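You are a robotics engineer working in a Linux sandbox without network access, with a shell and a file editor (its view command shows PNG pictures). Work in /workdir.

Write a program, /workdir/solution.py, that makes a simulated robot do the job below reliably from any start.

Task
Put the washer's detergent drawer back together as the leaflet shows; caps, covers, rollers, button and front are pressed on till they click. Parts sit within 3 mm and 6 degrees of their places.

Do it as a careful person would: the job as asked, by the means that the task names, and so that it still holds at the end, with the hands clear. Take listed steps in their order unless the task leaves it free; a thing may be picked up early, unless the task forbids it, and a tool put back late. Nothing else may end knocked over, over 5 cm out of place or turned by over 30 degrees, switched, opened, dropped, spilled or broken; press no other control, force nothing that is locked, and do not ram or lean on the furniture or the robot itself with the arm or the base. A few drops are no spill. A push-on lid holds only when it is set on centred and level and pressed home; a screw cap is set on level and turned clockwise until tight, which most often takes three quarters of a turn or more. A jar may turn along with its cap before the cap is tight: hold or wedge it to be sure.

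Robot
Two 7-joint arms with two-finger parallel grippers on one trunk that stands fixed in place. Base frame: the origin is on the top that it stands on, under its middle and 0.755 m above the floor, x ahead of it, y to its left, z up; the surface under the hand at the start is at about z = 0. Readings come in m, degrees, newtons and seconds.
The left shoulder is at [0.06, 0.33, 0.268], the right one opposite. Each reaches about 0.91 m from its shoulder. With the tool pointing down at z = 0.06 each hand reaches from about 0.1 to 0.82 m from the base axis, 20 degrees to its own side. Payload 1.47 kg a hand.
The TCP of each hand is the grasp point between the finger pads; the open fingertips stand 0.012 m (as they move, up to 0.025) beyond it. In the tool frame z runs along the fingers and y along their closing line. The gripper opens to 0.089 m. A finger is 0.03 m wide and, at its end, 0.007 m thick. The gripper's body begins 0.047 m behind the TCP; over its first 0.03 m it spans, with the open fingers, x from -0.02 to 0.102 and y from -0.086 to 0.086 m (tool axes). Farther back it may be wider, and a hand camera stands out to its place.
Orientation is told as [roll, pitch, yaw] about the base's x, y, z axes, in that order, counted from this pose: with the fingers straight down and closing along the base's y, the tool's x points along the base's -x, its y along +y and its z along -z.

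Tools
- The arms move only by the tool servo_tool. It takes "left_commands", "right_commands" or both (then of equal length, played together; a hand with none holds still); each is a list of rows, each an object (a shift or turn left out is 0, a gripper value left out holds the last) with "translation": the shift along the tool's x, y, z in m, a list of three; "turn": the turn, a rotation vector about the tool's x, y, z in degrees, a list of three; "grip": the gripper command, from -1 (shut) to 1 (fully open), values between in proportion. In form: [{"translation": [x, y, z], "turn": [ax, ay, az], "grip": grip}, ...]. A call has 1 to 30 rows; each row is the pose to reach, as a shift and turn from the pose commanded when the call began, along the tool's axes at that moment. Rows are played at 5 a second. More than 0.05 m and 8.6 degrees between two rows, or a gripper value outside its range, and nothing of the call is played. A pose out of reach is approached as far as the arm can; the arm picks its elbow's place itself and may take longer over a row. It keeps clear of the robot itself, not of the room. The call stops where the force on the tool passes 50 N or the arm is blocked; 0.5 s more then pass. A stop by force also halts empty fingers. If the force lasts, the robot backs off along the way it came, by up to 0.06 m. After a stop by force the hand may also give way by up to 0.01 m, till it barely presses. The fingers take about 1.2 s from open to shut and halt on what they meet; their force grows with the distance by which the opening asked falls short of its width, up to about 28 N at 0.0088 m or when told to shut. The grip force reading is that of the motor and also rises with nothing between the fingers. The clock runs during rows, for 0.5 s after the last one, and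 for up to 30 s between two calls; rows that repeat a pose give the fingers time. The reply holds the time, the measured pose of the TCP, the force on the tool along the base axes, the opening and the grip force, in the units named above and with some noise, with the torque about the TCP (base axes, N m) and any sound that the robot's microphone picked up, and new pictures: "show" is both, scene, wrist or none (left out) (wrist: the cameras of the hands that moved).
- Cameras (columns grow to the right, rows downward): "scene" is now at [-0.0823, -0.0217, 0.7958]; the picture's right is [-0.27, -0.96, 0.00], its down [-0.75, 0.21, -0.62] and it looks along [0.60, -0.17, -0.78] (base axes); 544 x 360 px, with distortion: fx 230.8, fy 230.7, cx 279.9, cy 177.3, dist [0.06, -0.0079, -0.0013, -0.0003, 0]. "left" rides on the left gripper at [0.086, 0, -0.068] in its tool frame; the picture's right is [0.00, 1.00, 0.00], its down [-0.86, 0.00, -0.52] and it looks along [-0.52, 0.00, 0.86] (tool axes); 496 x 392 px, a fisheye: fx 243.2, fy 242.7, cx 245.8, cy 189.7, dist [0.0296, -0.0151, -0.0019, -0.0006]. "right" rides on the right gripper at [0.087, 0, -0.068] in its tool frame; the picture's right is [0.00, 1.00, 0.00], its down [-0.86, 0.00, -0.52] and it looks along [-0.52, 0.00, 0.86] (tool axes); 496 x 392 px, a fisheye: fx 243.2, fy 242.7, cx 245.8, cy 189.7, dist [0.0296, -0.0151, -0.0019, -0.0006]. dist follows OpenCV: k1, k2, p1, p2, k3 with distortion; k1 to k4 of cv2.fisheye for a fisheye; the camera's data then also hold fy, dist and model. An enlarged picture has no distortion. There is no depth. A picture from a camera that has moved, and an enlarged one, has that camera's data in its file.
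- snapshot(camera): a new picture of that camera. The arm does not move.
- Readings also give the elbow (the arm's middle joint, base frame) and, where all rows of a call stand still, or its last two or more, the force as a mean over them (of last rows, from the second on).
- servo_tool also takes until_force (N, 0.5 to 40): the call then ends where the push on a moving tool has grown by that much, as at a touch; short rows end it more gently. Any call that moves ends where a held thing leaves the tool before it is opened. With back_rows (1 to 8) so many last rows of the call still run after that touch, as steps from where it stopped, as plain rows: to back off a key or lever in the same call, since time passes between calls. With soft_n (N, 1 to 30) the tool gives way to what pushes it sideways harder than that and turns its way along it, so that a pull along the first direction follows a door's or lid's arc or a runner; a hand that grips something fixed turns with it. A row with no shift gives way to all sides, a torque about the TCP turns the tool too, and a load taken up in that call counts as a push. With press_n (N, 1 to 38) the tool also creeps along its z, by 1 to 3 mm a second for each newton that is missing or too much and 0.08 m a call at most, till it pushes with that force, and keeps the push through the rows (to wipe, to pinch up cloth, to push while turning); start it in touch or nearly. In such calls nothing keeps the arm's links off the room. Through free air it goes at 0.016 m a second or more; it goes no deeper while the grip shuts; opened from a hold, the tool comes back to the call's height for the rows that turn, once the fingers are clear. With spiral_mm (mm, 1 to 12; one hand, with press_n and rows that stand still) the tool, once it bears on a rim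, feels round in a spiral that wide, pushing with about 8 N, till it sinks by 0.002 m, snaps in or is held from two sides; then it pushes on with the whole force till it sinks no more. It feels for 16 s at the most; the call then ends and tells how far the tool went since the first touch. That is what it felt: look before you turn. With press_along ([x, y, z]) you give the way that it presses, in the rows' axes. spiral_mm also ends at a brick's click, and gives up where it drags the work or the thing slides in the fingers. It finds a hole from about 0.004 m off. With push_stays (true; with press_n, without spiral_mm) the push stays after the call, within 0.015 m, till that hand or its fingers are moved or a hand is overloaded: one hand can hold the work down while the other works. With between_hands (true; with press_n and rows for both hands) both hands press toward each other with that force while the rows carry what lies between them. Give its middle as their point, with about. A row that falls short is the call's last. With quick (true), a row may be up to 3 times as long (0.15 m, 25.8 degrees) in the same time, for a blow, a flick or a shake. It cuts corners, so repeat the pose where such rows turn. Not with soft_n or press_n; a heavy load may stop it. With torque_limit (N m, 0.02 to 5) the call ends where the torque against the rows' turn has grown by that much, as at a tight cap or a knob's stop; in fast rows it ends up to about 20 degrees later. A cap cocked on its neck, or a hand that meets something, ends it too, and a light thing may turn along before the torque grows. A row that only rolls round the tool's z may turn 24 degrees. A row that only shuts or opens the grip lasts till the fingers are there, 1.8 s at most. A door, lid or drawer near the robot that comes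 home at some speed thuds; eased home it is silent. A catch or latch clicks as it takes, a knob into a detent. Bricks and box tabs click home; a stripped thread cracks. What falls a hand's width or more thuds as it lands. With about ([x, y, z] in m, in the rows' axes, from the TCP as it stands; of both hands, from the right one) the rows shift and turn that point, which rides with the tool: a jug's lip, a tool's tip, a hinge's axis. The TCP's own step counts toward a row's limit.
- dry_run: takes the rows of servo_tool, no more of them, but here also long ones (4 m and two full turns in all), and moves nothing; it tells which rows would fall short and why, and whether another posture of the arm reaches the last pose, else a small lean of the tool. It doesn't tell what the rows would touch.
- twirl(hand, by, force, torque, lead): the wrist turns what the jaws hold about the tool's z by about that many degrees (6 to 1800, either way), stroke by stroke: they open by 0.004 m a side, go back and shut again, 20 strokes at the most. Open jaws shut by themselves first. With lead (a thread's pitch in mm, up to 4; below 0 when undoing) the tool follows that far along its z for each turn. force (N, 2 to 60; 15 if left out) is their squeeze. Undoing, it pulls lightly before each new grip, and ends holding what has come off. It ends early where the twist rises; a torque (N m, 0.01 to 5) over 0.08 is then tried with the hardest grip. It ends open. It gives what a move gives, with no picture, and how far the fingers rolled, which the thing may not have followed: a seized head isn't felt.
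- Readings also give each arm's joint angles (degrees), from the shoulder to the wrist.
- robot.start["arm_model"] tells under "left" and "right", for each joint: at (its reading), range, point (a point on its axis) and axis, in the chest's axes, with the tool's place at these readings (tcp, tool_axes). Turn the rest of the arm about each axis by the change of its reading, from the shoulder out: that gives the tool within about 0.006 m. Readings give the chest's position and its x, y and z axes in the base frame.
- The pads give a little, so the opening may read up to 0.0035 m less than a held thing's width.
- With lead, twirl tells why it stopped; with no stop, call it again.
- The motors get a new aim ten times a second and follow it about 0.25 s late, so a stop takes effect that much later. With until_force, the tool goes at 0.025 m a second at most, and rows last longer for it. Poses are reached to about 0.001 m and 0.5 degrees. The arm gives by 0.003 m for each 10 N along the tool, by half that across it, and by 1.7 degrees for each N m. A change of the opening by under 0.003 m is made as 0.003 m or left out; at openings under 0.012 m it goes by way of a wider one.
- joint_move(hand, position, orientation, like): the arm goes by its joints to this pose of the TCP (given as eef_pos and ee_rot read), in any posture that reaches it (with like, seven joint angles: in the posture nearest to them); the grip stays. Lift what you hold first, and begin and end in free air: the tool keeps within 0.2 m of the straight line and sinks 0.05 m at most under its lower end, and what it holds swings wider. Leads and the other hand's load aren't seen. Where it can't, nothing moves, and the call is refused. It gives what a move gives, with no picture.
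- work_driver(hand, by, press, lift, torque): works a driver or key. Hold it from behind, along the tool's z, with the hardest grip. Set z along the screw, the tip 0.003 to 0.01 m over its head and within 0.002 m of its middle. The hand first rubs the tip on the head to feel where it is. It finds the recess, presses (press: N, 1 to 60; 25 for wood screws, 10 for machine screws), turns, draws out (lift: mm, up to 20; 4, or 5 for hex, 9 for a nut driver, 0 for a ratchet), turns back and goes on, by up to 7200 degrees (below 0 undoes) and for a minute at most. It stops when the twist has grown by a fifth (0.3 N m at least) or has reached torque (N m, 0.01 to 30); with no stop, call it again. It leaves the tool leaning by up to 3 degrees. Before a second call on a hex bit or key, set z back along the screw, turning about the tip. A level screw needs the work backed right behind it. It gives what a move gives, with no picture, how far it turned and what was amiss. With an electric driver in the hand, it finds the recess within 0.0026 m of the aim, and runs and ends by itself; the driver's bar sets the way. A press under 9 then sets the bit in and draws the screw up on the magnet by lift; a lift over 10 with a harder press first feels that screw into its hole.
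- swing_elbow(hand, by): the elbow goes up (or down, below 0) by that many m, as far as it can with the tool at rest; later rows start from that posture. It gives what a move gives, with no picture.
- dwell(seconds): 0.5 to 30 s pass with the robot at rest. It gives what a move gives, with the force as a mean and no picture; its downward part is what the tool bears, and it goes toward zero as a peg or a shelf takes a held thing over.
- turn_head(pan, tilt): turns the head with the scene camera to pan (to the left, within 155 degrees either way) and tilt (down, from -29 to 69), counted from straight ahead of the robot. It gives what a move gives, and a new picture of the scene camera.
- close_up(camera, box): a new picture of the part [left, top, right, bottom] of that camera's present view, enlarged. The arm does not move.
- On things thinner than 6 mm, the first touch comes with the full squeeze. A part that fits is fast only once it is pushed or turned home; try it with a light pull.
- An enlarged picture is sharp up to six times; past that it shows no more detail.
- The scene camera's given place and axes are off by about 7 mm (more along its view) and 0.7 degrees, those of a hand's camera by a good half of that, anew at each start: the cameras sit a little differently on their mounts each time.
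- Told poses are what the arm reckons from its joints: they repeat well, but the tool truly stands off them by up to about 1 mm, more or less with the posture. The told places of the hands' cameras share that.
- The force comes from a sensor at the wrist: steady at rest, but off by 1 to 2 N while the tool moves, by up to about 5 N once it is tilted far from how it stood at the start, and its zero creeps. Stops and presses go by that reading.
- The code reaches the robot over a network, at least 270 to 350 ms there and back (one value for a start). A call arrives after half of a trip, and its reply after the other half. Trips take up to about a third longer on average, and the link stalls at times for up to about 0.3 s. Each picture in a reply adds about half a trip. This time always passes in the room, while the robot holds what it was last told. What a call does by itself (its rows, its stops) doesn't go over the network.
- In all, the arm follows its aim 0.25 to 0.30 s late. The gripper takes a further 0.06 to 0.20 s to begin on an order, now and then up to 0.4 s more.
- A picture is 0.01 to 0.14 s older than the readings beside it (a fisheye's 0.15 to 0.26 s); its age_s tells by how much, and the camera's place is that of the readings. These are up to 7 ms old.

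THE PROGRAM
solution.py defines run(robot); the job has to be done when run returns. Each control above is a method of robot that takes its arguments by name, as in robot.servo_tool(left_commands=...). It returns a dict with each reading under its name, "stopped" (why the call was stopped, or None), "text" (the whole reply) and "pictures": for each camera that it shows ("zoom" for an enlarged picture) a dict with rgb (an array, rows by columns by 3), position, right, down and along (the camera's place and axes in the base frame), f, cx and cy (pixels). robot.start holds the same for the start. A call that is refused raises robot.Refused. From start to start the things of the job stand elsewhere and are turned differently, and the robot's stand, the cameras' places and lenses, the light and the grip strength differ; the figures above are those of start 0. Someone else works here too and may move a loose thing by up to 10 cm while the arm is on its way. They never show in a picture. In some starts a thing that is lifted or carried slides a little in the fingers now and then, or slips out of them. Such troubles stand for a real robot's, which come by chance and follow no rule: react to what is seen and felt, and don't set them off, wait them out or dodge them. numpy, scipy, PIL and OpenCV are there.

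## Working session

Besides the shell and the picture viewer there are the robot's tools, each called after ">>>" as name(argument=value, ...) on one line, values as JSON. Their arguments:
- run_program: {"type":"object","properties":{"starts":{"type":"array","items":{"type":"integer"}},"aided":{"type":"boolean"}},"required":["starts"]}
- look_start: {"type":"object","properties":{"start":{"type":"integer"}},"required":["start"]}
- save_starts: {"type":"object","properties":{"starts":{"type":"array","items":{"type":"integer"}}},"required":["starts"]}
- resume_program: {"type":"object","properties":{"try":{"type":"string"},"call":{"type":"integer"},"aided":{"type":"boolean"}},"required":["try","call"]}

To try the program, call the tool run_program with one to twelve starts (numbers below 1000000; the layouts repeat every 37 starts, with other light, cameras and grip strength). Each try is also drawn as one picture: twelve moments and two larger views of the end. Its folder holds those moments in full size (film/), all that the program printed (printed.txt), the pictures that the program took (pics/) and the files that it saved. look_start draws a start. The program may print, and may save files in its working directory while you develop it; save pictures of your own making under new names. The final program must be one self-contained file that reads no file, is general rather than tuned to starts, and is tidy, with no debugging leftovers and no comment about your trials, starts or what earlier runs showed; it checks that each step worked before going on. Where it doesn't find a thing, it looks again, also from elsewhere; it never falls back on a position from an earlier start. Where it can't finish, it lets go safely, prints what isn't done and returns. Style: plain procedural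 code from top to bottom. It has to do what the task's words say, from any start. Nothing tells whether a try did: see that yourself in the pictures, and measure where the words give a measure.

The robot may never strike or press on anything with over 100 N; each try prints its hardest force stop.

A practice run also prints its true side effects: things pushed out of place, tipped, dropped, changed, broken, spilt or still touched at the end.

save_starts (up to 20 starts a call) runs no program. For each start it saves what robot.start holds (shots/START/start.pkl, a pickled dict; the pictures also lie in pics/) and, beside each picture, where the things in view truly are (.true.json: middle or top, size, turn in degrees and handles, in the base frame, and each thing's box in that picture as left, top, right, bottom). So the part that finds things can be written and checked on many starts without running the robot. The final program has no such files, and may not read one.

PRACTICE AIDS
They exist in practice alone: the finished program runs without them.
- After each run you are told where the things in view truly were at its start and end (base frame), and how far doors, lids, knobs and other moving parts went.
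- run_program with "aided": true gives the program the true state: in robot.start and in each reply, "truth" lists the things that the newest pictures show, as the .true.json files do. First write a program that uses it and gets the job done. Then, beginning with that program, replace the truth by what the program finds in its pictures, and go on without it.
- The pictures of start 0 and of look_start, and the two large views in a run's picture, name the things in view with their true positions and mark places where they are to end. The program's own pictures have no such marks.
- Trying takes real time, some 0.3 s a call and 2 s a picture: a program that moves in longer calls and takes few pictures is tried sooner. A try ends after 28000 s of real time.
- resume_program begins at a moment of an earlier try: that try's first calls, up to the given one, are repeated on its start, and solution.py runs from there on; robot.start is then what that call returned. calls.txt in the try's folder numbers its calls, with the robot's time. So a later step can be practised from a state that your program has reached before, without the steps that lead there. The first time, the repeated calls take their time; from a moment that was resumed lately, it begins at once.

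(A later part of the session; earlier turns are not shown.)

```bash
cd /workdir; sed -n '/CHAOS front/,$p' runs/035_start34/log.txt | grep -v 'head 0\.\|swept\|looked' | cut -c1-150 | awk '!/enter/ || ++n%7==1' | head -50
```

```text
707 1837 CHAOS front 10 [ 662. -216.  162.]
708 1839 MISHAP front chaos drop [ 662. -216.  160.]
712 1846 drawer 0.87 [0.1 -0.1 -0.1 0.1 0.1 -0.0]
719 1860 front recognised 0.83 [0.83, 0.83, 0.59, 0.59, 0.45]
719 1860 front inspected [ 662. -215.   20.] 0.83 off [-1.1, 1.3, 2.3] yaw 21.7 tilt 96 <d67>
719 1860 front plan False 46
723 1900 front seen 0.73 [1.9 0.1 0.2 0.1 -0.4 1.0] off [-1.1, 1.3, 2.3] yaw 21.7 tilt 96 [ 722. -301.   39.   60.  -22.    0.  243.] 70 <d68>
726 1907 front down False False [-0.2 0.5 0.2 0.1 0.2 -0.3]
727 1909 front gripped 70.1 [-1.8 -1.  -0.2]
730 1920 front set down [-0.4 0.5 -0.5 -0.1 -0.2 -0.0] [ 669. -263.   97.  -20.   11.    0.  240.] 90
736 1931 drawer 0.82 [-0.3 -0.1 -0.2 -0.0 0.0 0.1]
743 1945 front recognised 0.63 [0.63, 0.6, 0.22, 0.21, 0.21]
743 1945 front inspected [ 657. -283.   20.] 0.63 off [-0.7, 0.8, 0.0] yaw -0.8 tilt 90 <d69>
743 1945 front plan False 106
747 1985 front seen 0.87 [0.3 0.2 -0.3 -0.1 0.5 -0.0] off [-0.7, 0.8, 0.0] yaw -0.8 tilt 90 [ 667. -265.   91.  -22.   13.    0.  240.] 70 <d70>
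750 1992 front down False False [-0.5 -0.3 0.2 -0.2 -0.1 -0.1]
751 1994 front gripped 70.1 [-1.8 -1.  -0.8]
754 2005 front set down [-0.4 0.2 0.1 -0.1 -0.2 -0.1] [ 627. -421.   97.   12.   22.   -0.  150.] 90
760 2017 drawer 0.81 [0.1 -0.2 0.2 -0.1 -0.0 0.0]
767 2032 front recognised 0.7 [0.7, 0.24, 0.22, 0.17, 0.13]
767 2032 front inspected [ 608. -410.   20.] 0.7 off [-0.5, 1.8, 0.0] yaw 25.2 tilt 90 <d71>
767 2032 front plan False 120
771 2069 front seen 0.9 [-0.7 -0.9 -0.3 0.1 -0.1 -0.1] off [-0.5, 1.8, 0.0] yaw 25.2 tilt 90 [ 629. -368.  124.  -48.   27.    0.   61.] 22 <d72>
774 2076 front down False False [-0.2 0.2 0.1 0.1 0.1 -0.0]
775 2078 front gripped 22.1 [-2.  -1.3 -0.8]
778 2090 front set down [-0.8 -0.4 -0.9 0.1 -0.1 -0.1] [ 608. -472.   87.   34.    0.   -0.   90.] 1
784 2100 drawer 0.82 [-0.2 0.1 0.0 -0.0 0.0 -0.0]
791 2115 front recognised 0.81 [0.81, 0.81, 0.81, 0.81, 0.81]
791 2115 front inspected [ 609. -441.   20.] 0.81 off [-0.8, 1.3, 0.0] yaw 0.1 tilt 180 <d73>
791 2115 front plan True 0
795 2138 front seen 0.9 [-0.9 0.1 0.1 0.2 0.6 -0.1] off [-0.8, 1.3, 0.0] yaw 0.1 tilt 180 [ 608. -441.   76.   -0.   -1.    0.   90.] 22 <d74>
798 2145 front down False False [-0.0 0.4 -0.1 -0.1 -0.1 0.1]
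799 2147 front gripped 22.1 [-1.8 -0.9 -0.6]
803 2156 drawer 0.81 [0.0 -0.5 0.0 -0.0 0.0 -0.0]
806 2158 drawer 0.81 [-0.2 -0.2 -0.3 0.0 0.1 0.2]
807 2158 front in hand [0.88, 0.88] [2.2 -0.3 -0.4 -0.2 -0.1 -0.1] <d75>
810 2166 front enter [0. 0. 0.] [-0.0 0.3 0.6 -0.0 0.0 -0.1] [-1.7 -0.9 -0.5]
832 2196 drawer 0.82 [-1.8 0.4 0.2 0.1 0.1 -0.2]
835 2198 drawer 0.8 [0.5 -0.3 -0.2 -0.0 0.1 0.2]
836 2198 front in hand [0.87, 0.87] [-0.2 0.2 0.2 -0.2 0.0 0.0] <d76>
839 2205 front enter [0. 0. 0.] [0.1 0.4 1.2 -0.0 0.0 -0.1] [-2.  -0.5 -0.2]
861 2235 drawer 0.75 [-3.6 -0.0 -0.1 0.1 0.1 -0.2]
864 2237 drawer 0.77 [0.2 -0.2 0.2 -0.1 -0.1 0.1]
865 2237 front in hand [0.89, 0.89] [0.3 -0.4 -0.1 -0.1 -0.0 -0.0] <d77>
868 2244 front enter [0. 0. 0.] [-0.8 -0.3 0.8 0.0 -0.1 -0.1] [-2. -1.  0.]
888 2272 MISHAP front it doesn't go in [ 699. -163.  160.]
892 2283 front set down [-0.5 -0.5 -0.2 -0.0 0.1 -0.1] [556.  98.  76.   0.   0.  -0. 210.] 0
896 2289 drawer 0.83 [-4.0 0.2 -0.3 0.0 -0.1 -0.1]
903 2303 front recognised 0.76 [0.76, 0.76, 0.76, 0.76, 0.76]
903 2303 front inspected [557. 100.  20.] 0.76 off [-1.2, 1.4, 0.0] yaw 0.0 tilt 180 <d78>
```

```bash
cd /workdir; ls; wc -l src/*.py; cat src/e_finding.py
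```

```text
__pycache__
dev
pics
runs
shots
solution.py
src
start0
  212 src/a_shapes.py
  216 src/b_arms.py
  290 src/c_vision.py
  220 src/d_things.py
  286 src/e_finding.py
  221 src/f_plans.py
  264 src/g_handling.py
  113 src/h_leaflet.py
   40 src/z_run.py
 1862 total


# ---------------------------------------------------------------------------------- finding

SEEN = 0.4      # the least support with which a thing counts as seen
SURE = 0.5      # the support with which a lost part needn't be looked for any further
SWEEP = [np.array([530, y, 20.0]) for y in (-200, -490, 90)]    # where the camera is aimed to cover the table


def refit(name, views, slack, basis=None):
    one = things[name]
    return fit(one["shape"], one["colour"], one["pose"], views, slack, basis, others(name))


def search_upright(name, views, within):
    """Poses at which the thing may stand, each with its support in the views, the best first."""
    shape, colour, repeat = (things[name][key] for key in ("shape", "colour", "repeat"))
    around, large = others(name, *riders(name)), shape["radius"] > 120
    turns = [spin(yaw) for yaw in range(0, repeat or 1, 5 if shape["radius"] > 80 else 10)]
    poses = candidates(shape, colour, views[0], [shape["middle"][2] + (0 if large else 4)], lambda sight: turns, [0], around, within, 6)
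    if repeat == 360:
        poses += [pose @ about(shape["middle"], spin(180)) for pose in poses[:2]]
    found = []
    for pose in poses:
        pose, seen = fit(shape, colour, pose, views[:1], [5, 5, 5, 0.5, 0.5, 3] if large else [3, 3, 0, 0, 0, 5 * bool(repeat)], others=around)
        also = [fit(shape, colour, pose, [view], [2, 2, 0, 0, 0, bool(repeat)], others=around)[1] for view in views[1:]]
        found.append((pose, np.mean([seen] + also)))
    return sorted(found, key=lambda entry: -entry[1])


def search_tumbled(name, views, heights, within):
    """Poses at which the part may lie in any way, each with its support in the views, the best first."""
    shape, colour, repeat = (things[name][key] for key in ("shape", "colour", "repeat"))
    around = others(name)
    sides = [np.sin(np.radians(polar)) * bearing(azimuth) + np.cos(np.radians(polar)) * Z for polar in range(0, 181, 18)
             for azimuth in (steps(0, repeat, 20 / max(0.01, np.sin(np.radians(polar)))) if repeat else [0])]
    poses = candidates(shape, colour, views[0], heights, lambda sight: [aligning(side, sight) for side in sides],
                       np.arange(0, 360, 12), around, within, 70)
    ranked, found = [], []
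    for pose in poses:
        # The first view tells the line of sight, the others how far along it the part lies.
        middle = carry(pose, shape["middle"])
        sight = middle - eye_pose(views[0])[:3, 3]
        slides = frame(np.outer(np.arange(2, 75, 3) - middle[2], sight / sight[2]))
        score = sum(agreement(view, colour, probes(shape, pose, view, most=70), slides, 6) for view in views)
        ranked.append((score.max(), slides[score.argmax()] @ pose, aligning(Z, sight)))
    for _, pose, axes in sorted(ranked, key=lambda entry: -entry[0])[:16]:
        for slack in [3, 3, 5, 10, 10, 5], [1.5, 1.5, 2, 5, 5, 3]:
            pose, seen = fit(shape, colour, pose, views, slack, frame(carry(pose, shape["middle"])) @ axes, around)
        found.append((pose, seen))
    return sorted(found, key=lambda entry: -entry[1])


def recess_shows(pose, views):
    """Above 0 if the views show the front's dark recess where this pose has it, below 0 if they show none there."""
    evidence = 0
    for view in views:
        shades = []
        for spots in [(11, y, 20) for y in range(-42, 43, 6)], [(11, y, 20) for y in (-78, -70, -62, 62, 70, 78)]:
            spots = carry(pose, spots)
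            shades.append(values_at(smooth(view), project(view, spots[in_sight(view, spots, others("front"))])).mean(1))
        if min(map(len, shades)) >= 3 and angle_between(pose[:3, 0], eye_pose(view)[:3, 3] - carry(pose, (11, 0, 20))) < 80:
            evidence += 0.8 - np.median(shades[0]) / np.median(shades[1])
    return evidence


def siphon_shows(pose, views):
    """Above 0 if the views show a cup's siphon and cross bar where this pose has them, below 0 if they show none there."""
    evidence = 0
    for view in views:
        points, _, _, weights = match(CUP, pose, view, (), 2)
        evidence += (np.minimum(1, 2 * weights) - 0.5)[(np.abs(points[:, :2]) < [45, 17]).all(1)].sum()
    return evidence


def right_way_round(name, pose, views):
    """Of the pose of a cup or the front and those half a turn from it, the one that the views bear out."""
    shape, colour = things[name]["shape"], things[name]["colour"]
    poses = sorted((pose @ about(shape["middle"], frame(turn=180 * axis)) for axis in (0 * X, X, Y, Z)), key=tilt_of)
    pose = max(poses, key=lambda one: (recess_shows if shape is FRONT else siphon_shows)(one, views))
    return fit(shape, colour, pose, views, [1.5, 1.5, 1.5, 2, 2, 2], others=others(name))[0]


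def best(found):
    return max(found, key=lambda entry: entry[1], default=(None, 0))


def possible(name, pose, views):
    """Whether the part can be seen to lie so: resting on something, not in it, and not nearly hidden in all views."""
    shape, around = things[name]["shape"], others(name)
    skin = carry(pose, shape["skin"])
    resting = skin[:, 2].min() < 7
    for other, place in others(name, "leaflet"):
        points = carry(inv(place), skin)
        resting |= inside(other, points, 5).any()
        if other is shape and norm(carry(place, shape["middle"]) - carry(pose, shape["middle"])) < 6:
            return False
        if other is not HOLDER and inside(other, points, -2).mean() > 0.1:
            return False
    return resting and floor_gap(shape, pose) > -4.5 and any(
        len(outline(shape, pose, view, around)[0]) > 0.25 * len(outline(shape, pose, view)[0]) for view in views)


def search(name, views, within):
    """Poses in the circle at which the part may stand or lie, each with its support, the best first."""
    shape, colour, around = things[name]["shape"], things[name]["colour"], others(name)
    rest = [without(view, around) for view in views]
    found = [fit(shape, colour, pose, rest, [1.5, 1.5, 1.5, 2, 2, 2], others=around) for pose, _ in search_upright(name, rest, within)[:3]]
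    for first, heights in enumerate([(12, 34), (20, 50), (8, 42)][:len(views)]):
        found += search_tumbled(name, rest[first:] + rest[:first], heights, within)
        found = [entry for entry in found if possible(name, entry[0], views)]
        if best(found)[1] > 0.7:
            break
    return sorted(found, key=lambda entry: -entry[1])


def recognise(name, views, within, sure):
    """The part's best pose in the circle and its support. It is searched for unless it is sure to be where it was or belongs."""
    one, around = things[name], others(name)
    guesses = [(one["pose"], [without(view, around) for view in views])]
    if things[one["host"]]["pose"] is not None and norm((seat(name)[:3, 3] - within[0])[:2]) < within[1]:
        guesses.append((seat(name), views))
    found = [fit(one["shape"], one["colour"], pose, some, [2] * 6, others=around) for pose, some in guesses]
    found = [entry for entry in found if possible(name, entry[0], views)]
    if best(found)[1] < sure:
        found += search(name, views, within)
    pose, seen = best(found)
    if seen > SEEN and one["repeat"] == 360:
        pose = right_way_round(name, pose, views)
    note(name, "recognised", round(seen, 2), sorted((round(entry[1], 2) for entry in found), reverse=True)[:5])
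    return (settled(name, pose), seen) if seen > 0 else (None, 0)


def views_of(point, radius, distance, slant, count=3):
    """Close-ups of the ball around the point from so many sides."""
    views, around = [], obstacles(held.get("name"))
    for yaws in (180, 150, 210), (270, 300, 240, 320), (90, 60, 120, 40):
        poses = [aloft(viewpoint(point, distance, outward(HAND, point) + yaw, slant - lean / 2, lean)) for lean in (0, 20, 40) for yaw in yaws]
        poses = [pose for pose in poses if reaches(pose) and clearance(pose, FULL_WIDTH, around) > 8]
        if poses and len(views) < count:
            travel(poses[0], width=None if held else FULL_WIDTH)
            views.append(look(HAND, point, radius))
    return views


def inspect(name, point, radius):
    """Looks closely for the part around the point, and at its neighbours there. Returns its best pose and the support for that."""
    one, point = things[name], np.r_[point[:2], 20]
    views = views_of(point, radius + one["shape"]["radius"], 215, 28)
    if not views:
        return None, 0
    last, one["pose"] = one["pose"], None
    for other, neighbour in things.items():
        if neighbour["host"] and neighbour["pose"] is not None and not neighbour["fitted"] and norm(centre(other) - point) < radius + 30:
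            pose, seen = recognise(other, views, (centre(other), 60), 0.5)
            if seen > SEEN:
                neighbour["pose"] = pose
    one["pose"] = last
    one["pose"], seen = recognise(name, views, (point, radius), 0.9)
    note(name, "inspected", point.round(), round(seen, 2), off_truth(name), draw=(views[0], [name]))
    return one["pose"], seen


def find(name):
    """Looks for the part where it was last, then around there, then all over the table. Returns whether it is found."""
    one, near, found, tried = things[name], list(SWEEP), [], []
    far = [spot + shift for shift in (130 * X, -130 * X) for spot in SWEEP] + [SWEEP[1] - 200 * Y, SWEEP[2] + 150 * Y]
    if one["pose"] is not None:
        last = centre(name)
        near = [np.r_[last[:2], 20]] + sorted(near, key=lambda spot: norm(spot - last))
        found.append(inspect(name, last, 70))
    for spot, enough in [(spot, SURE) for spot in near] + [(spot, SEEN) for spot in far]:
        views = views_of(spot, 230, 330, 22, 2) if best(found)[1] < enough else []
        for pose, seen in search(name, views, (spot, 230))[:6] if views else []:
            one["pose"] = pose
            note(name, "swept", spot.round(), round(seen, 2), centre(name).round())
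            if best(found)[1] < enough and seen > 0.7 * SEEN and all(norm(centre(name) - other) > 30 for other in tried):
                tried.append(centre(name))
                found.append(inspect(name, centre(name), 35))
    pose, seen = best(found)
    one["pose"] = pose if seen > SEEN else None
    return seen > SEEN


def find_drawer():
    """Looks for the drawer, from high above the table. Returns the views that show it."""
    for spot in SWEEP:
        travel(aloft(viewpoint(spot, 400, outward(HAND, spot) + 170, 8, 0)))
        views = [look(HAND, spot, 300)]
        pose, seen = best(search_upright("drawer", views, (spot, 300)))
        note("drawer found", round(seen, 2))
        if seen > SEEN:
            set_pose("drawer", pose)
            return views
    raise RuntimeError("the drawer is nowhere to be seen")


def follow_drawer(views, slack=2):
    """Notes where the views show the drawer now. Returns whether they show it."""
    pose, seen = refit("drawer", views, [slack, slack, 0.4, 0.15, 0.15, slack / 2])
    note("drawer", round(seen, 2), delta(things["drawer"]["pose"], pose))
    if seen > SEEN:
        set_pose("drawer", pose)
    return seen > SEEN


def calibrate(camera, views, drawer_slack, lens_slack):
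    """Finds how the camera sits on its mount from views of the drawer. Returns the drawer's support then."""
    lens, pose, around = lenses[camera], things["drawer"]["pose"], others("drawer")
    shift = max(1, 1.3 * lens_slack[0], np.radians(lens_slack[3]) * norm(eye_pose(views[0])[:3, 3] - pose[:3, 3]))
    matches = [match(DRAWER, refit("drawer", [view], [shift] * 3 + [lens_slack[3]] * 3)[0], view, around, 2.5) for view in views]
    if drawer_slack:
        pose = frame(pose[:3, 3] * [1, 1, 0], yaw_of(pose) * Z)
    for scatter in 6, 1, 0.7:
        basis = frame(pose[:3, 3])
        twist = solve(pose, views, matches, drawer_slack * LEVEL, basis, scatter, lens_slack)
        pose = nudged(basis, twist[:6]) @ pose
        lens["correction"] = lens["correction"] @ frame(twist[6:9], twist[9:])
        matches = [match(DRAWER, pose, view, around, 2.5) for view in views]
    set_pose("drawer", pose)
    return support(DRAWER, "white", pose, views, around)


def balance(view):
    """Takes the camera's colour cast from the drawer, which is grey."""
    pixels = project(view, carry(things["drawer"]["pose"], DRAWER["skin"] * [0.7, 0.7, 0] + 30 * Z))
    colours = values_at(smooth(view), pixels[in_picture(view, pixels)])
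    lenses[view["camera"]]["white"] = np.median(colours / colours.mean(1, keepdims=True), 0)
    for colour in COLOURS:
        view.pop(colour, None)


def head_view(point):
    """A close-up of the head's camera, lined up with the drawer as the hand's camera has it, in a list; none if the drawer is hidden."""
    view, before = look("scene", point, 100), lenses["scene"]["correction"]
    seen = calibrate("scene", [view], 0, [0, 0, 0, 0.15, 0.15, 0])
    note("head", round(seen, 2), delta(before, lenses["scene"]["correction"]))
    if seen > SEEN:
        return [view]
    lenses["scene"]["correction"] = before
    return []


def calibrate_cameras():
    """Measures the drawer from all sides, and with it the hand's and the head's camera."""
    for _ in range(3):
        views = find_drawer()
        for yaw, slant, lean, distance in (250, 25, 0, 300), (180, 5, -15, 230), (110, 25, 0, 300), (150, 35, 12, 250):
            pose = viewpoint(centre("drawer"), distance, yaw, slant, lean)
            if reaches(pose):
                travel(pose)
                views.insert(0, look(HAND, centre("drawer"), 150))
        lenses[HAND]["correction"] = lenses["scene"]["correction"] = np.eye(4)
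        calibrate(HAND, views, 20, [5, 5, 5, 0.6, 0.6, 0.6])
        note("calibrated", delta(np.eye(4), lenses[HAND]["correction"]), off_truth("drawer"))
        if min(support(DRAWER, "white", things["drawer"]["pose"], [view]) for view in views) > 0.8 * SEEN:
            balance(views[len(views) // 2])
            travel(viewpoint(SWEEP[1], 330, 160, 22))
            view = look("scene", centre("drawer"), 150)
            calibrate("scene", [view], 0, [7, 7, 12, 0.7, 0.7, 0.7])
            note("head calibrated", delta(np.eye(4), lenses["scene"]["correction"]))
            balance(view)
            return
    raise RuntimeError("the drawer can't be measured")


def survey(names):
    """Finds the trays, the parts that stand on them, and the holders in which the dividers stand."""
    zones = []
    for spot in SWEEP[1:]:
        views, tray = views_of(spot, 220, 330, 22, 2), f"tray {len(zones)}"
        things[tray] = thing(TRAY, "green", 180)
        pose, seen = best(search_upright(tray, views, (spot, 200)))
        if seen > SEEN / 2:
            things[tray]["pose"] = frame(pose[:3, 3] * [1, 1, 0], yaw_of(pose) * Z)
        note(tray, round(seen, 2), pose[:3, 3].round(), round(yaw_of(pose)))
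        zones.append((views, (spot, 220)))
    for name in sorted(names, key=lambda name: (-things[name]["shape"]["radius"], things[name]["colour"] == "grey")):
        pose, seen, views = best([(None, 0, [])] + [(pose, seen, views) for views, within in zones for pose, seen in search_upright(name, views, within)
                                                    if possible(name, pose, views) and floor_at(pose[:3, 3]) > 4])
        if seen > SEEN:
            things[name]["pose"] = settled(name, right_way_round(name, pose, views) if things[name]["repeat"] == 360 else pose)
            if "divider" in name:
                things["holder of " + name] = dict(thing(HOLDER, "green", 180), pose=things[name]["pose"])
        note(name, round(seen, 2), off_truth(name))
    note([note(draw=(views[0], list(things))) for views, _ in zones] and "")
```

```bash
cd /workdir; cat src/g_handling.py src/z_run.py
```

```text
# ---------------------------------------------------------------------------------- handling


def take(name, hold, width):
    """Measures the part from close by, grips it and lifts it."""
    one, around = things[name], obstacles(name)
    hover = drawn_back(one["pose"] @ hold, 28)
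    aside = [aloft(raised(hover, 22) @ frame(side * 60 * Y)) for side in (-1, 1)]
    aside = [pose for pose in sorted(aside, key=lambda pose: norm(pose[:3, 3] - SHOULDER[HAND]))
             if reaches(pose) and clearance(pose, 70, around) > 5]
    hover = raised(hover, 22) if clearance(raised(hover, 22), 70, around) > 5 else aloft(hover)
    views = []
    for pose in aside[:1] + [hover]:
        travel(pose, width=70)
        views.append(look(HAND, centre(name), one["shape"]["radius"] + 25))
    pose, seen = refit(name, views, [3, 3, 0.5, 0.7, 0.7, 2.5])
    note(name, "seen", round(seen, 2), delta(one["pose"], pose), off_truth(name), stance(HAND, pose @ hold).round(), width, draw=(views[0], [name]))
    if seen < SEEN or apart(one["shape"], pose, one["pose"]) > 12:
        raise RuntimeError("it isn't where it was")
    one["pose"] = settled(name, pose)
    grip = one["pose"] @ hold
    one["missed"].append(grip)
    gape, floor = max(14, width + 12), floor_under(grip, width)
    if clearance(grip, gape, around) < 1.5 or lowest(grip, gape) < floor:
        gape = roomy(width)
    set_fingers(HAND, gape)
    on_floor = min(lowest(grip, width), lowest(grip, gape)) < floor + 1.2
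    touched = go(drawn_back(grip, 28), pace=10, rest=0, until_force=8) or go(raised(grip, 2 * on_floor), pace=5, until_force=5)
    if on_floor and not touched:
        touched = go(raised(grip, -5), pace=1.5, until_force=2.5)
    note(name, "down", touched, on_floor, delta(grip, tool(HAND)))
    if touched and offset(grip, tool(HAND)) > 4.5:
        go(drawn_back(aims[HAND], 20), pace=10)
        raise RuntimeError("the hand has met something on its way down")
    set_fingers(HAND, width - 5)
    note(name, "gripped", opening(HAND), force(HAND))
    if abs(opening(HAND) - width) > 2:
        set_fingers(HAND, gape)
        go(drawn_back(aims[HAND], 20), pace=10)
        raise RuntimeError("the fingers haven't got it properly")
    one["missed"].pop()
    held.update(name=name, hold=inv(one["pose"]) @ tool(HAND), width=opening(HAND))
    go(aloft(aims[HAND]), pace=10, rest=0)


def let_go():
    width = held["width"]
    held.clear()
    set_fingers(HAND, roomy(width))
    go(drawn_back(aims[HAND], 28), pace=10, rest=0)


def set_down(pose):
    """Lowers the held part to this pose, till it touches, and lets it go. A divider isn't pushed on: held by its edges, it would spring out."""
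    put = pose @ held["hold"]
    travel(raised(put, 20))
    go(raised(put, 0 if "divider" in held["name"] else -10), pace=2.5, until_force=2.5)
    note(held["name"], "set down", delta(put, tool(HAND)), stance(HAND, put).round(), round(tilt_of(pose)))
    let_go()


def drag(name):
    """Presses the shut fingers on the part and draws it to where it has more room. Returns whether there is a way to do that."""
    one, plan = things[name], dragging_plan(name)
    if plan is None:
        return False
    top, shift = plan
    one["missed"].clear()
    travel(aloft(top), width=0)
    if go(raised(top, 15), pace=10, rest=0, until_force=8) or not go(raised(top, -10), pace=2.5, until_force=3.5):
        raise RuntimeError("the fingers haven't come down on it")
    note(name, "drag", shift.round(), delta(top, tool(HAND)), force(HAND))
    go(frame(shift) @ aims[HAND], pace=4, until_force=7)
    note(name, "dragged", delta(top, tool(HAND)), force(HAND))
    one["pose"] = frame((tool(HAND) - top)[:3, 3] * [1, 1, 0]) @ one["pose"]
    go(raised(aims[HAND], 25), pace=8, rest=0)
    return True


def set_right(name, holds):
    """Sets the part down on a free spot, upright or nearer to that. If it can't be taken as it lies, drags it clear."""
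    for hold, width, pose in resting_plans(name, holds):
        grip, put = things[name]["pose"] @ hold, pose @ hold
        if passable(HAND, aloft(grip), grip, raised(grip, 110), raised(put, 110), put):
            take(name, hold, width)
            set_down(pose)
            return
    if not drag(name):
        raise RuntimeError("there is no way to take it as it lies")


def measure_at_seat(name):
    """Measures the host and the held part in the same pictures. Returns whether they show the drawer."""
    one, host = things[name], things[name]["host"]
    views = [look(HAND, seat(name)[:3, 3] + one["entry"] * Z, 110), look(HAND, centre(name) - 8 * Z, one["shape"]["radius"] + 22)]
    if not follow_drawer(views, 1):
        return False
    if host != "drawer":
        pose, seen = refit(host, views, [0.7, 0.5, 0.3, 0.2, 0.2, 0.5])
        note(host, round(seen, 2), delta(seat(host), pose))
        if seen > SEEN:
            set_pose(host, pose)
    views = views[1:] + head_view((centre(name) + centre("drawer")) / 2)
    basis = tool(HAND) @ frame(15 * Z)
    found = [refit(name, views, [2.5 * slide, 0.7, 2 * slide, 0.2, 2.5 * slide, 0.15], basis) for slide in (1, 3.5)]
    pose, seen = found[found[1][1] > found[0][1] + 0.04]
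    note(name, "in hand", [round(entry[1], 2) for entry in found], delta(basis, pose @ inv(one["pose"]) @ basis), draw=(views[-1], [name]))
    if seen > 0.7 * SEEN:
        one["pose"], held["hold"] = pose, inv(pose) @ tool(HAND)
    return True


def enter(name, turned, spread):
    """Feels the held part into the mouth of its seat, up to spread mm off. Returns its pose at the seat, or None."""
    one, hold, depth = things[name], turned @ held["hold"], 4.5
    heel, entry = one["heel"], one["entry"]
    if heel:
        shifts = [side * spread * Y for side in (0, 0.35, -0.35, 0.7, -0.7)]
        tipped = frame((heel - 2.5, 0, 0), (6 if heel > 40 else 10) * Y) @ frame(-heel * X)
    else:
        shifts, tipped = [0 * X] + [spread * bearing(angle + 20 * spread) for angle in range(0, 360, 60)], np.eye(4)
    if one["shape"] is FRONT and go(*[raised(seat(name) @ frame(2 * X) @ hold, entry + more) for more in (15, 7)], pace=4, until_force=4):
        return None
    for shift in shifts:
        target = seat(name) @ frame(shift)
        put = target @ tipped @ hold
        if go(raised(put, entry + 5), raised(put, entry + 2), pace=5, rest=0, until_force=6):
            return None
        go(raised(put, entry - depth), pace=1.5, until_force=3 if heel or one["shape"] is FRONT else 7)
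        note(name, "enter", np.round(shift, 1), delta(raised(target @ tipped, entry), tool(HAND) @ inv(hold)), force(HAND))
        if tool(HAND)[2, 3] - put[2, 3] < entry - depth + 1.8:
            if heel:
                target = target @ frame(1.2 * X)
                go(raised(target @ frame(2.5 * X) @ tipped @ hold, entry - depth + 0.7), pace=2, rest=0)
                go(raised(target @ hold, entry - depth + 0.7), pace=1.5, until_force=5)
                note(name, "level", delta(raised(target, entry), tool(HAND) @ inv(hold)), force(HAND))
            return target @ turned
        go(raised(aims[HAND], 4), pace=4, rest=0)
    return None


def insert(name, turned):
    """Carries the held part to its seat, puts it in and lets it go."""
    one = things[name]
    rim = things[one["host"]]["shape"]["boxes"][1, 1, 2] - one["seat"][2, 3]
    for spread in 1.5, 2.2, 2.8:
        travel(aloft(seat(name) @ turned @ held["hold"]))
        if not follow_drawer([look(HAND, seat(name)[:3, 3] + one["entry"] * Z, 130)], 4):
            find_drawer()
            continue
        travel(raised(seat(name) @ turned @ held["hold"], max(one["entry"], rim, 20) + 12))
        if not measure_at_seat(name):
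            continue
        short = release_height(name, seat(name) @ turned @ held["hold"], held["width"], obstacles(name))
        if short is None:
            raise RuntimeError("it has slid too far in the fingers")
        target, clicks = enter(name, turned, spread), link["clicks"]
        if target is not None:
            put = raised(target @ held["hold"], short)
            for push in 6, 12:
                go(raised(put, 0 if short else -1.5), pace=3, until_force=push)
                note(name, "in", short, delta(put, tool(HAND)), force(HAND))
                if tool(HAND)[2, 3] - put[2, 3] < 3.5:
                    let_go()
                    one["pose"], one["clicked"] = seat(name) @ turned, link["clicks"] > clicks
                    return
        go(aloft(aims[HAND]), pace=6, rest=0)
    raise RuntimeError("it doesn't go in")


def press(name):
    """Presses on the part with the fingertips, ever harder, till it clicks."""
    one, gape = things[name], things[name]["gape"]
    spot = carry(seat(name), (-4 * bool(gape), 0, one["shape"]["skin"][:, 2].max() + fingertip(gape)))
    top = min((tool_pose(spot, yaw_of(seat(name)) + yaw + 90 * (not gape)) for yaw in (0, 180)), key=twist_cost)
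    travel(raised(top, 16), width=None)
    set_fingers(HAND, gape)
    clicks, idle = link["clicks"], force(HAND)
    touched = go(raised(top, -5), pace=2.5, until_force=3)
    proud = tool(HAND)[2, 3] - top[2, 3]
    note(name, "touch", touched, round(proud, 1))
    top = raised(top, proud)
    if touched and proud < 6:
        for _ in range(14):
            push = force(HAND) - idle
            if link["clicks"] > clicks or push[2] > 40.5:
                break
            # The arm gives under the push, upward and away from its shoulder; the command makes up for both.
            give = min(6, 43 - push[2]) * (0.55 * Z + 0.28 * bearing(outward(HAND, spot)))
            shift = (0.7 * (top[:3, 3] - tool(HAND)[:3, 3]) + 0.15 * push) * [1, 1, 0] - give
            go(frame(shift) @ about(aims[HAND][:3, 3], frame(turn=0.7 * turn_of(top @ inv(tool(HAND))))) @ aims[HAND], pace=2.5, rest=2)
            note(name, "press", (force(HAND) - idle).round(1), (tool(HAND)[:3, 3] - top[:3, 3]).round(1), link["clicks"] - clicks)
    go(top, raised(top, 25), pace=8, rest=0)
    if link["clicks"] == clicks:
        raise RuntimeError("it hasn't clicked")
    one["clicked"] = True


def check(name):
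    """Makes sure by sight that the part sits in its place."""
    here, on_seat = aloft(aims[HAND]), inv(seat(name)) @ things[name]["pose"]
    travel(min((here @ frame(side * 35 * Y) for side in (-1, 1)), key=lambda pose: norm(pose[:3, 3] - SHOULDER[HAND])), width=70)
    views = [look(HAND, centre(name), things[name]["shape"]["radius"] + 50)]
    if not follow_drawer(views):
        raise RuntimeError("the drawer isn't where it was")
    things[name]["pose"] = seat(name) @ on_seat
    things[name]["pose"], seen = refit(name, views + head_view(centre(name)), [0.8, 0.8, 1, 0.5, 0.5, 0.5])
    note(name, "after", round(seen, 2), delta(seat(name), things[name]["pose"]), off_truth(name), draw=(views[0], [name]))
    if seen < SEEN or not at_seat(name):
        raise RuntimeError("it isn't seen in its place")


def withdraw():
    """After a mishap: brings the hand up over all parts, and sets down what it still holds."""
    ask("dwell", seconds=0.5)
    if held and abs(opening(HAND) - held["width"]) > 1.5:
        held.clear()
    go(aloft(aims[HAND]), pace=10)
    if held:
        for _, _, pose in resting_plans(held["name"], [(0, held["hold"], held["width"])]):
            set_down(pose)
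            return
        go(raised(aims[HAND], -overhead(aims[HAND])), pace=4, until_force=3)
        let_go()


def fit_part(name, in_doubt):
    """Fits the part, looking for it first if its place is in doubt and anew after each mishap. Returns whether that has worked."""
    one = things[name]
    for _ in range(12):
        try:
            if in_doubt:
                withdraw()
                if not follow_drawer(views_of(centre("drawer"), 150, 260, 15, 1), 4):
                    find_drawer()
                if not find(name):
                    print(f"{name}: it is nowhere to be seen")
                    return False
            in_doubt = True
            if not at_seat(name):
                one["clicked"] = False
                if len(one["missed"]) > 1 and tilt_of(one["pose"]) > 5 and drag(name):
                    continue
                plan = fitting_plan(name, usual_holds(name))
                holds = [] if plan else list(pinch_holds(name))
                plan = plan or fitting_plan(name, holds)
                note(name, "plan", plan is not None, len(holds))
                if plan is None:
                    set_right(name, holds)
                    continue
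                take(name, *plan[:2])
                insert(name, plan[2])
            if one["gape"] is not None and not one["clicked"]:
                press(name)
            check(name)
            one["fitted"] = True
            return True
        except (RuntimeError, link["robot"].Refused) as mishap:
            print(f"{name}: {mishap}")
            note("MISHAP", name, mishap, tool(HAND)[:3, 3].round())
            in_doubt = True
    return False


# ---------------------------------------------------------------------------------- the job


def look_over(names):
    """Looks at the drawer from several sides, and marks the parts that aren't seen in their places as not fitted."""
    views = views_of(centre("drawer"), 150, 240, 25)
    if not follow_drawer(views, 4):
        find_drawer()
        views = views_of(centre("drawer"), 150, 240, 25)
    for name in names:
        pose, seen = refit(name, views, [0.7, 0.7, 1, 0.5, 0.5, 0.5])
        note(name, "looked over", round(seen, 2), delta(seat(name), pose), off_truth(name))
        things[name]["pose"] = pose
        things[name]["fitted"] = seen > 0.8 * SEEN and at_seat(name)


def run(robot):
    connect(robot)
    parts = parts_in_order()
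    things.clear()
    things.update(parts, drawer=thing(DRAWER, "white", 360))
    try:
        for hand, side in SIDES.items():
            move(hand, aloft(aims[hand], 350))
        for hand, side in SIDES.items():
            unfold(hand, (430, side * 500, 340))
        clear_leaflet()
        calibrate_cameras()
        survey(list(parts))
        if all(fit_part(name, parts[name]["pose"] is None) for name in parts):
            look_over(parts)
            all(fit_part(name, True) for name in parts if not parts[name]["fitted"])
        withdraw()
        go(raised(aims[HAND], 120))
    except (RuntimeError, robot.Refused) as mishap:
        print(f"Stopped: {mishap}")
    left = [name for name, one in parts.items() if not one["fitted"]]
    print("Not fitted: " + ", ".join(left) if left else "The drawer is back together.")
```

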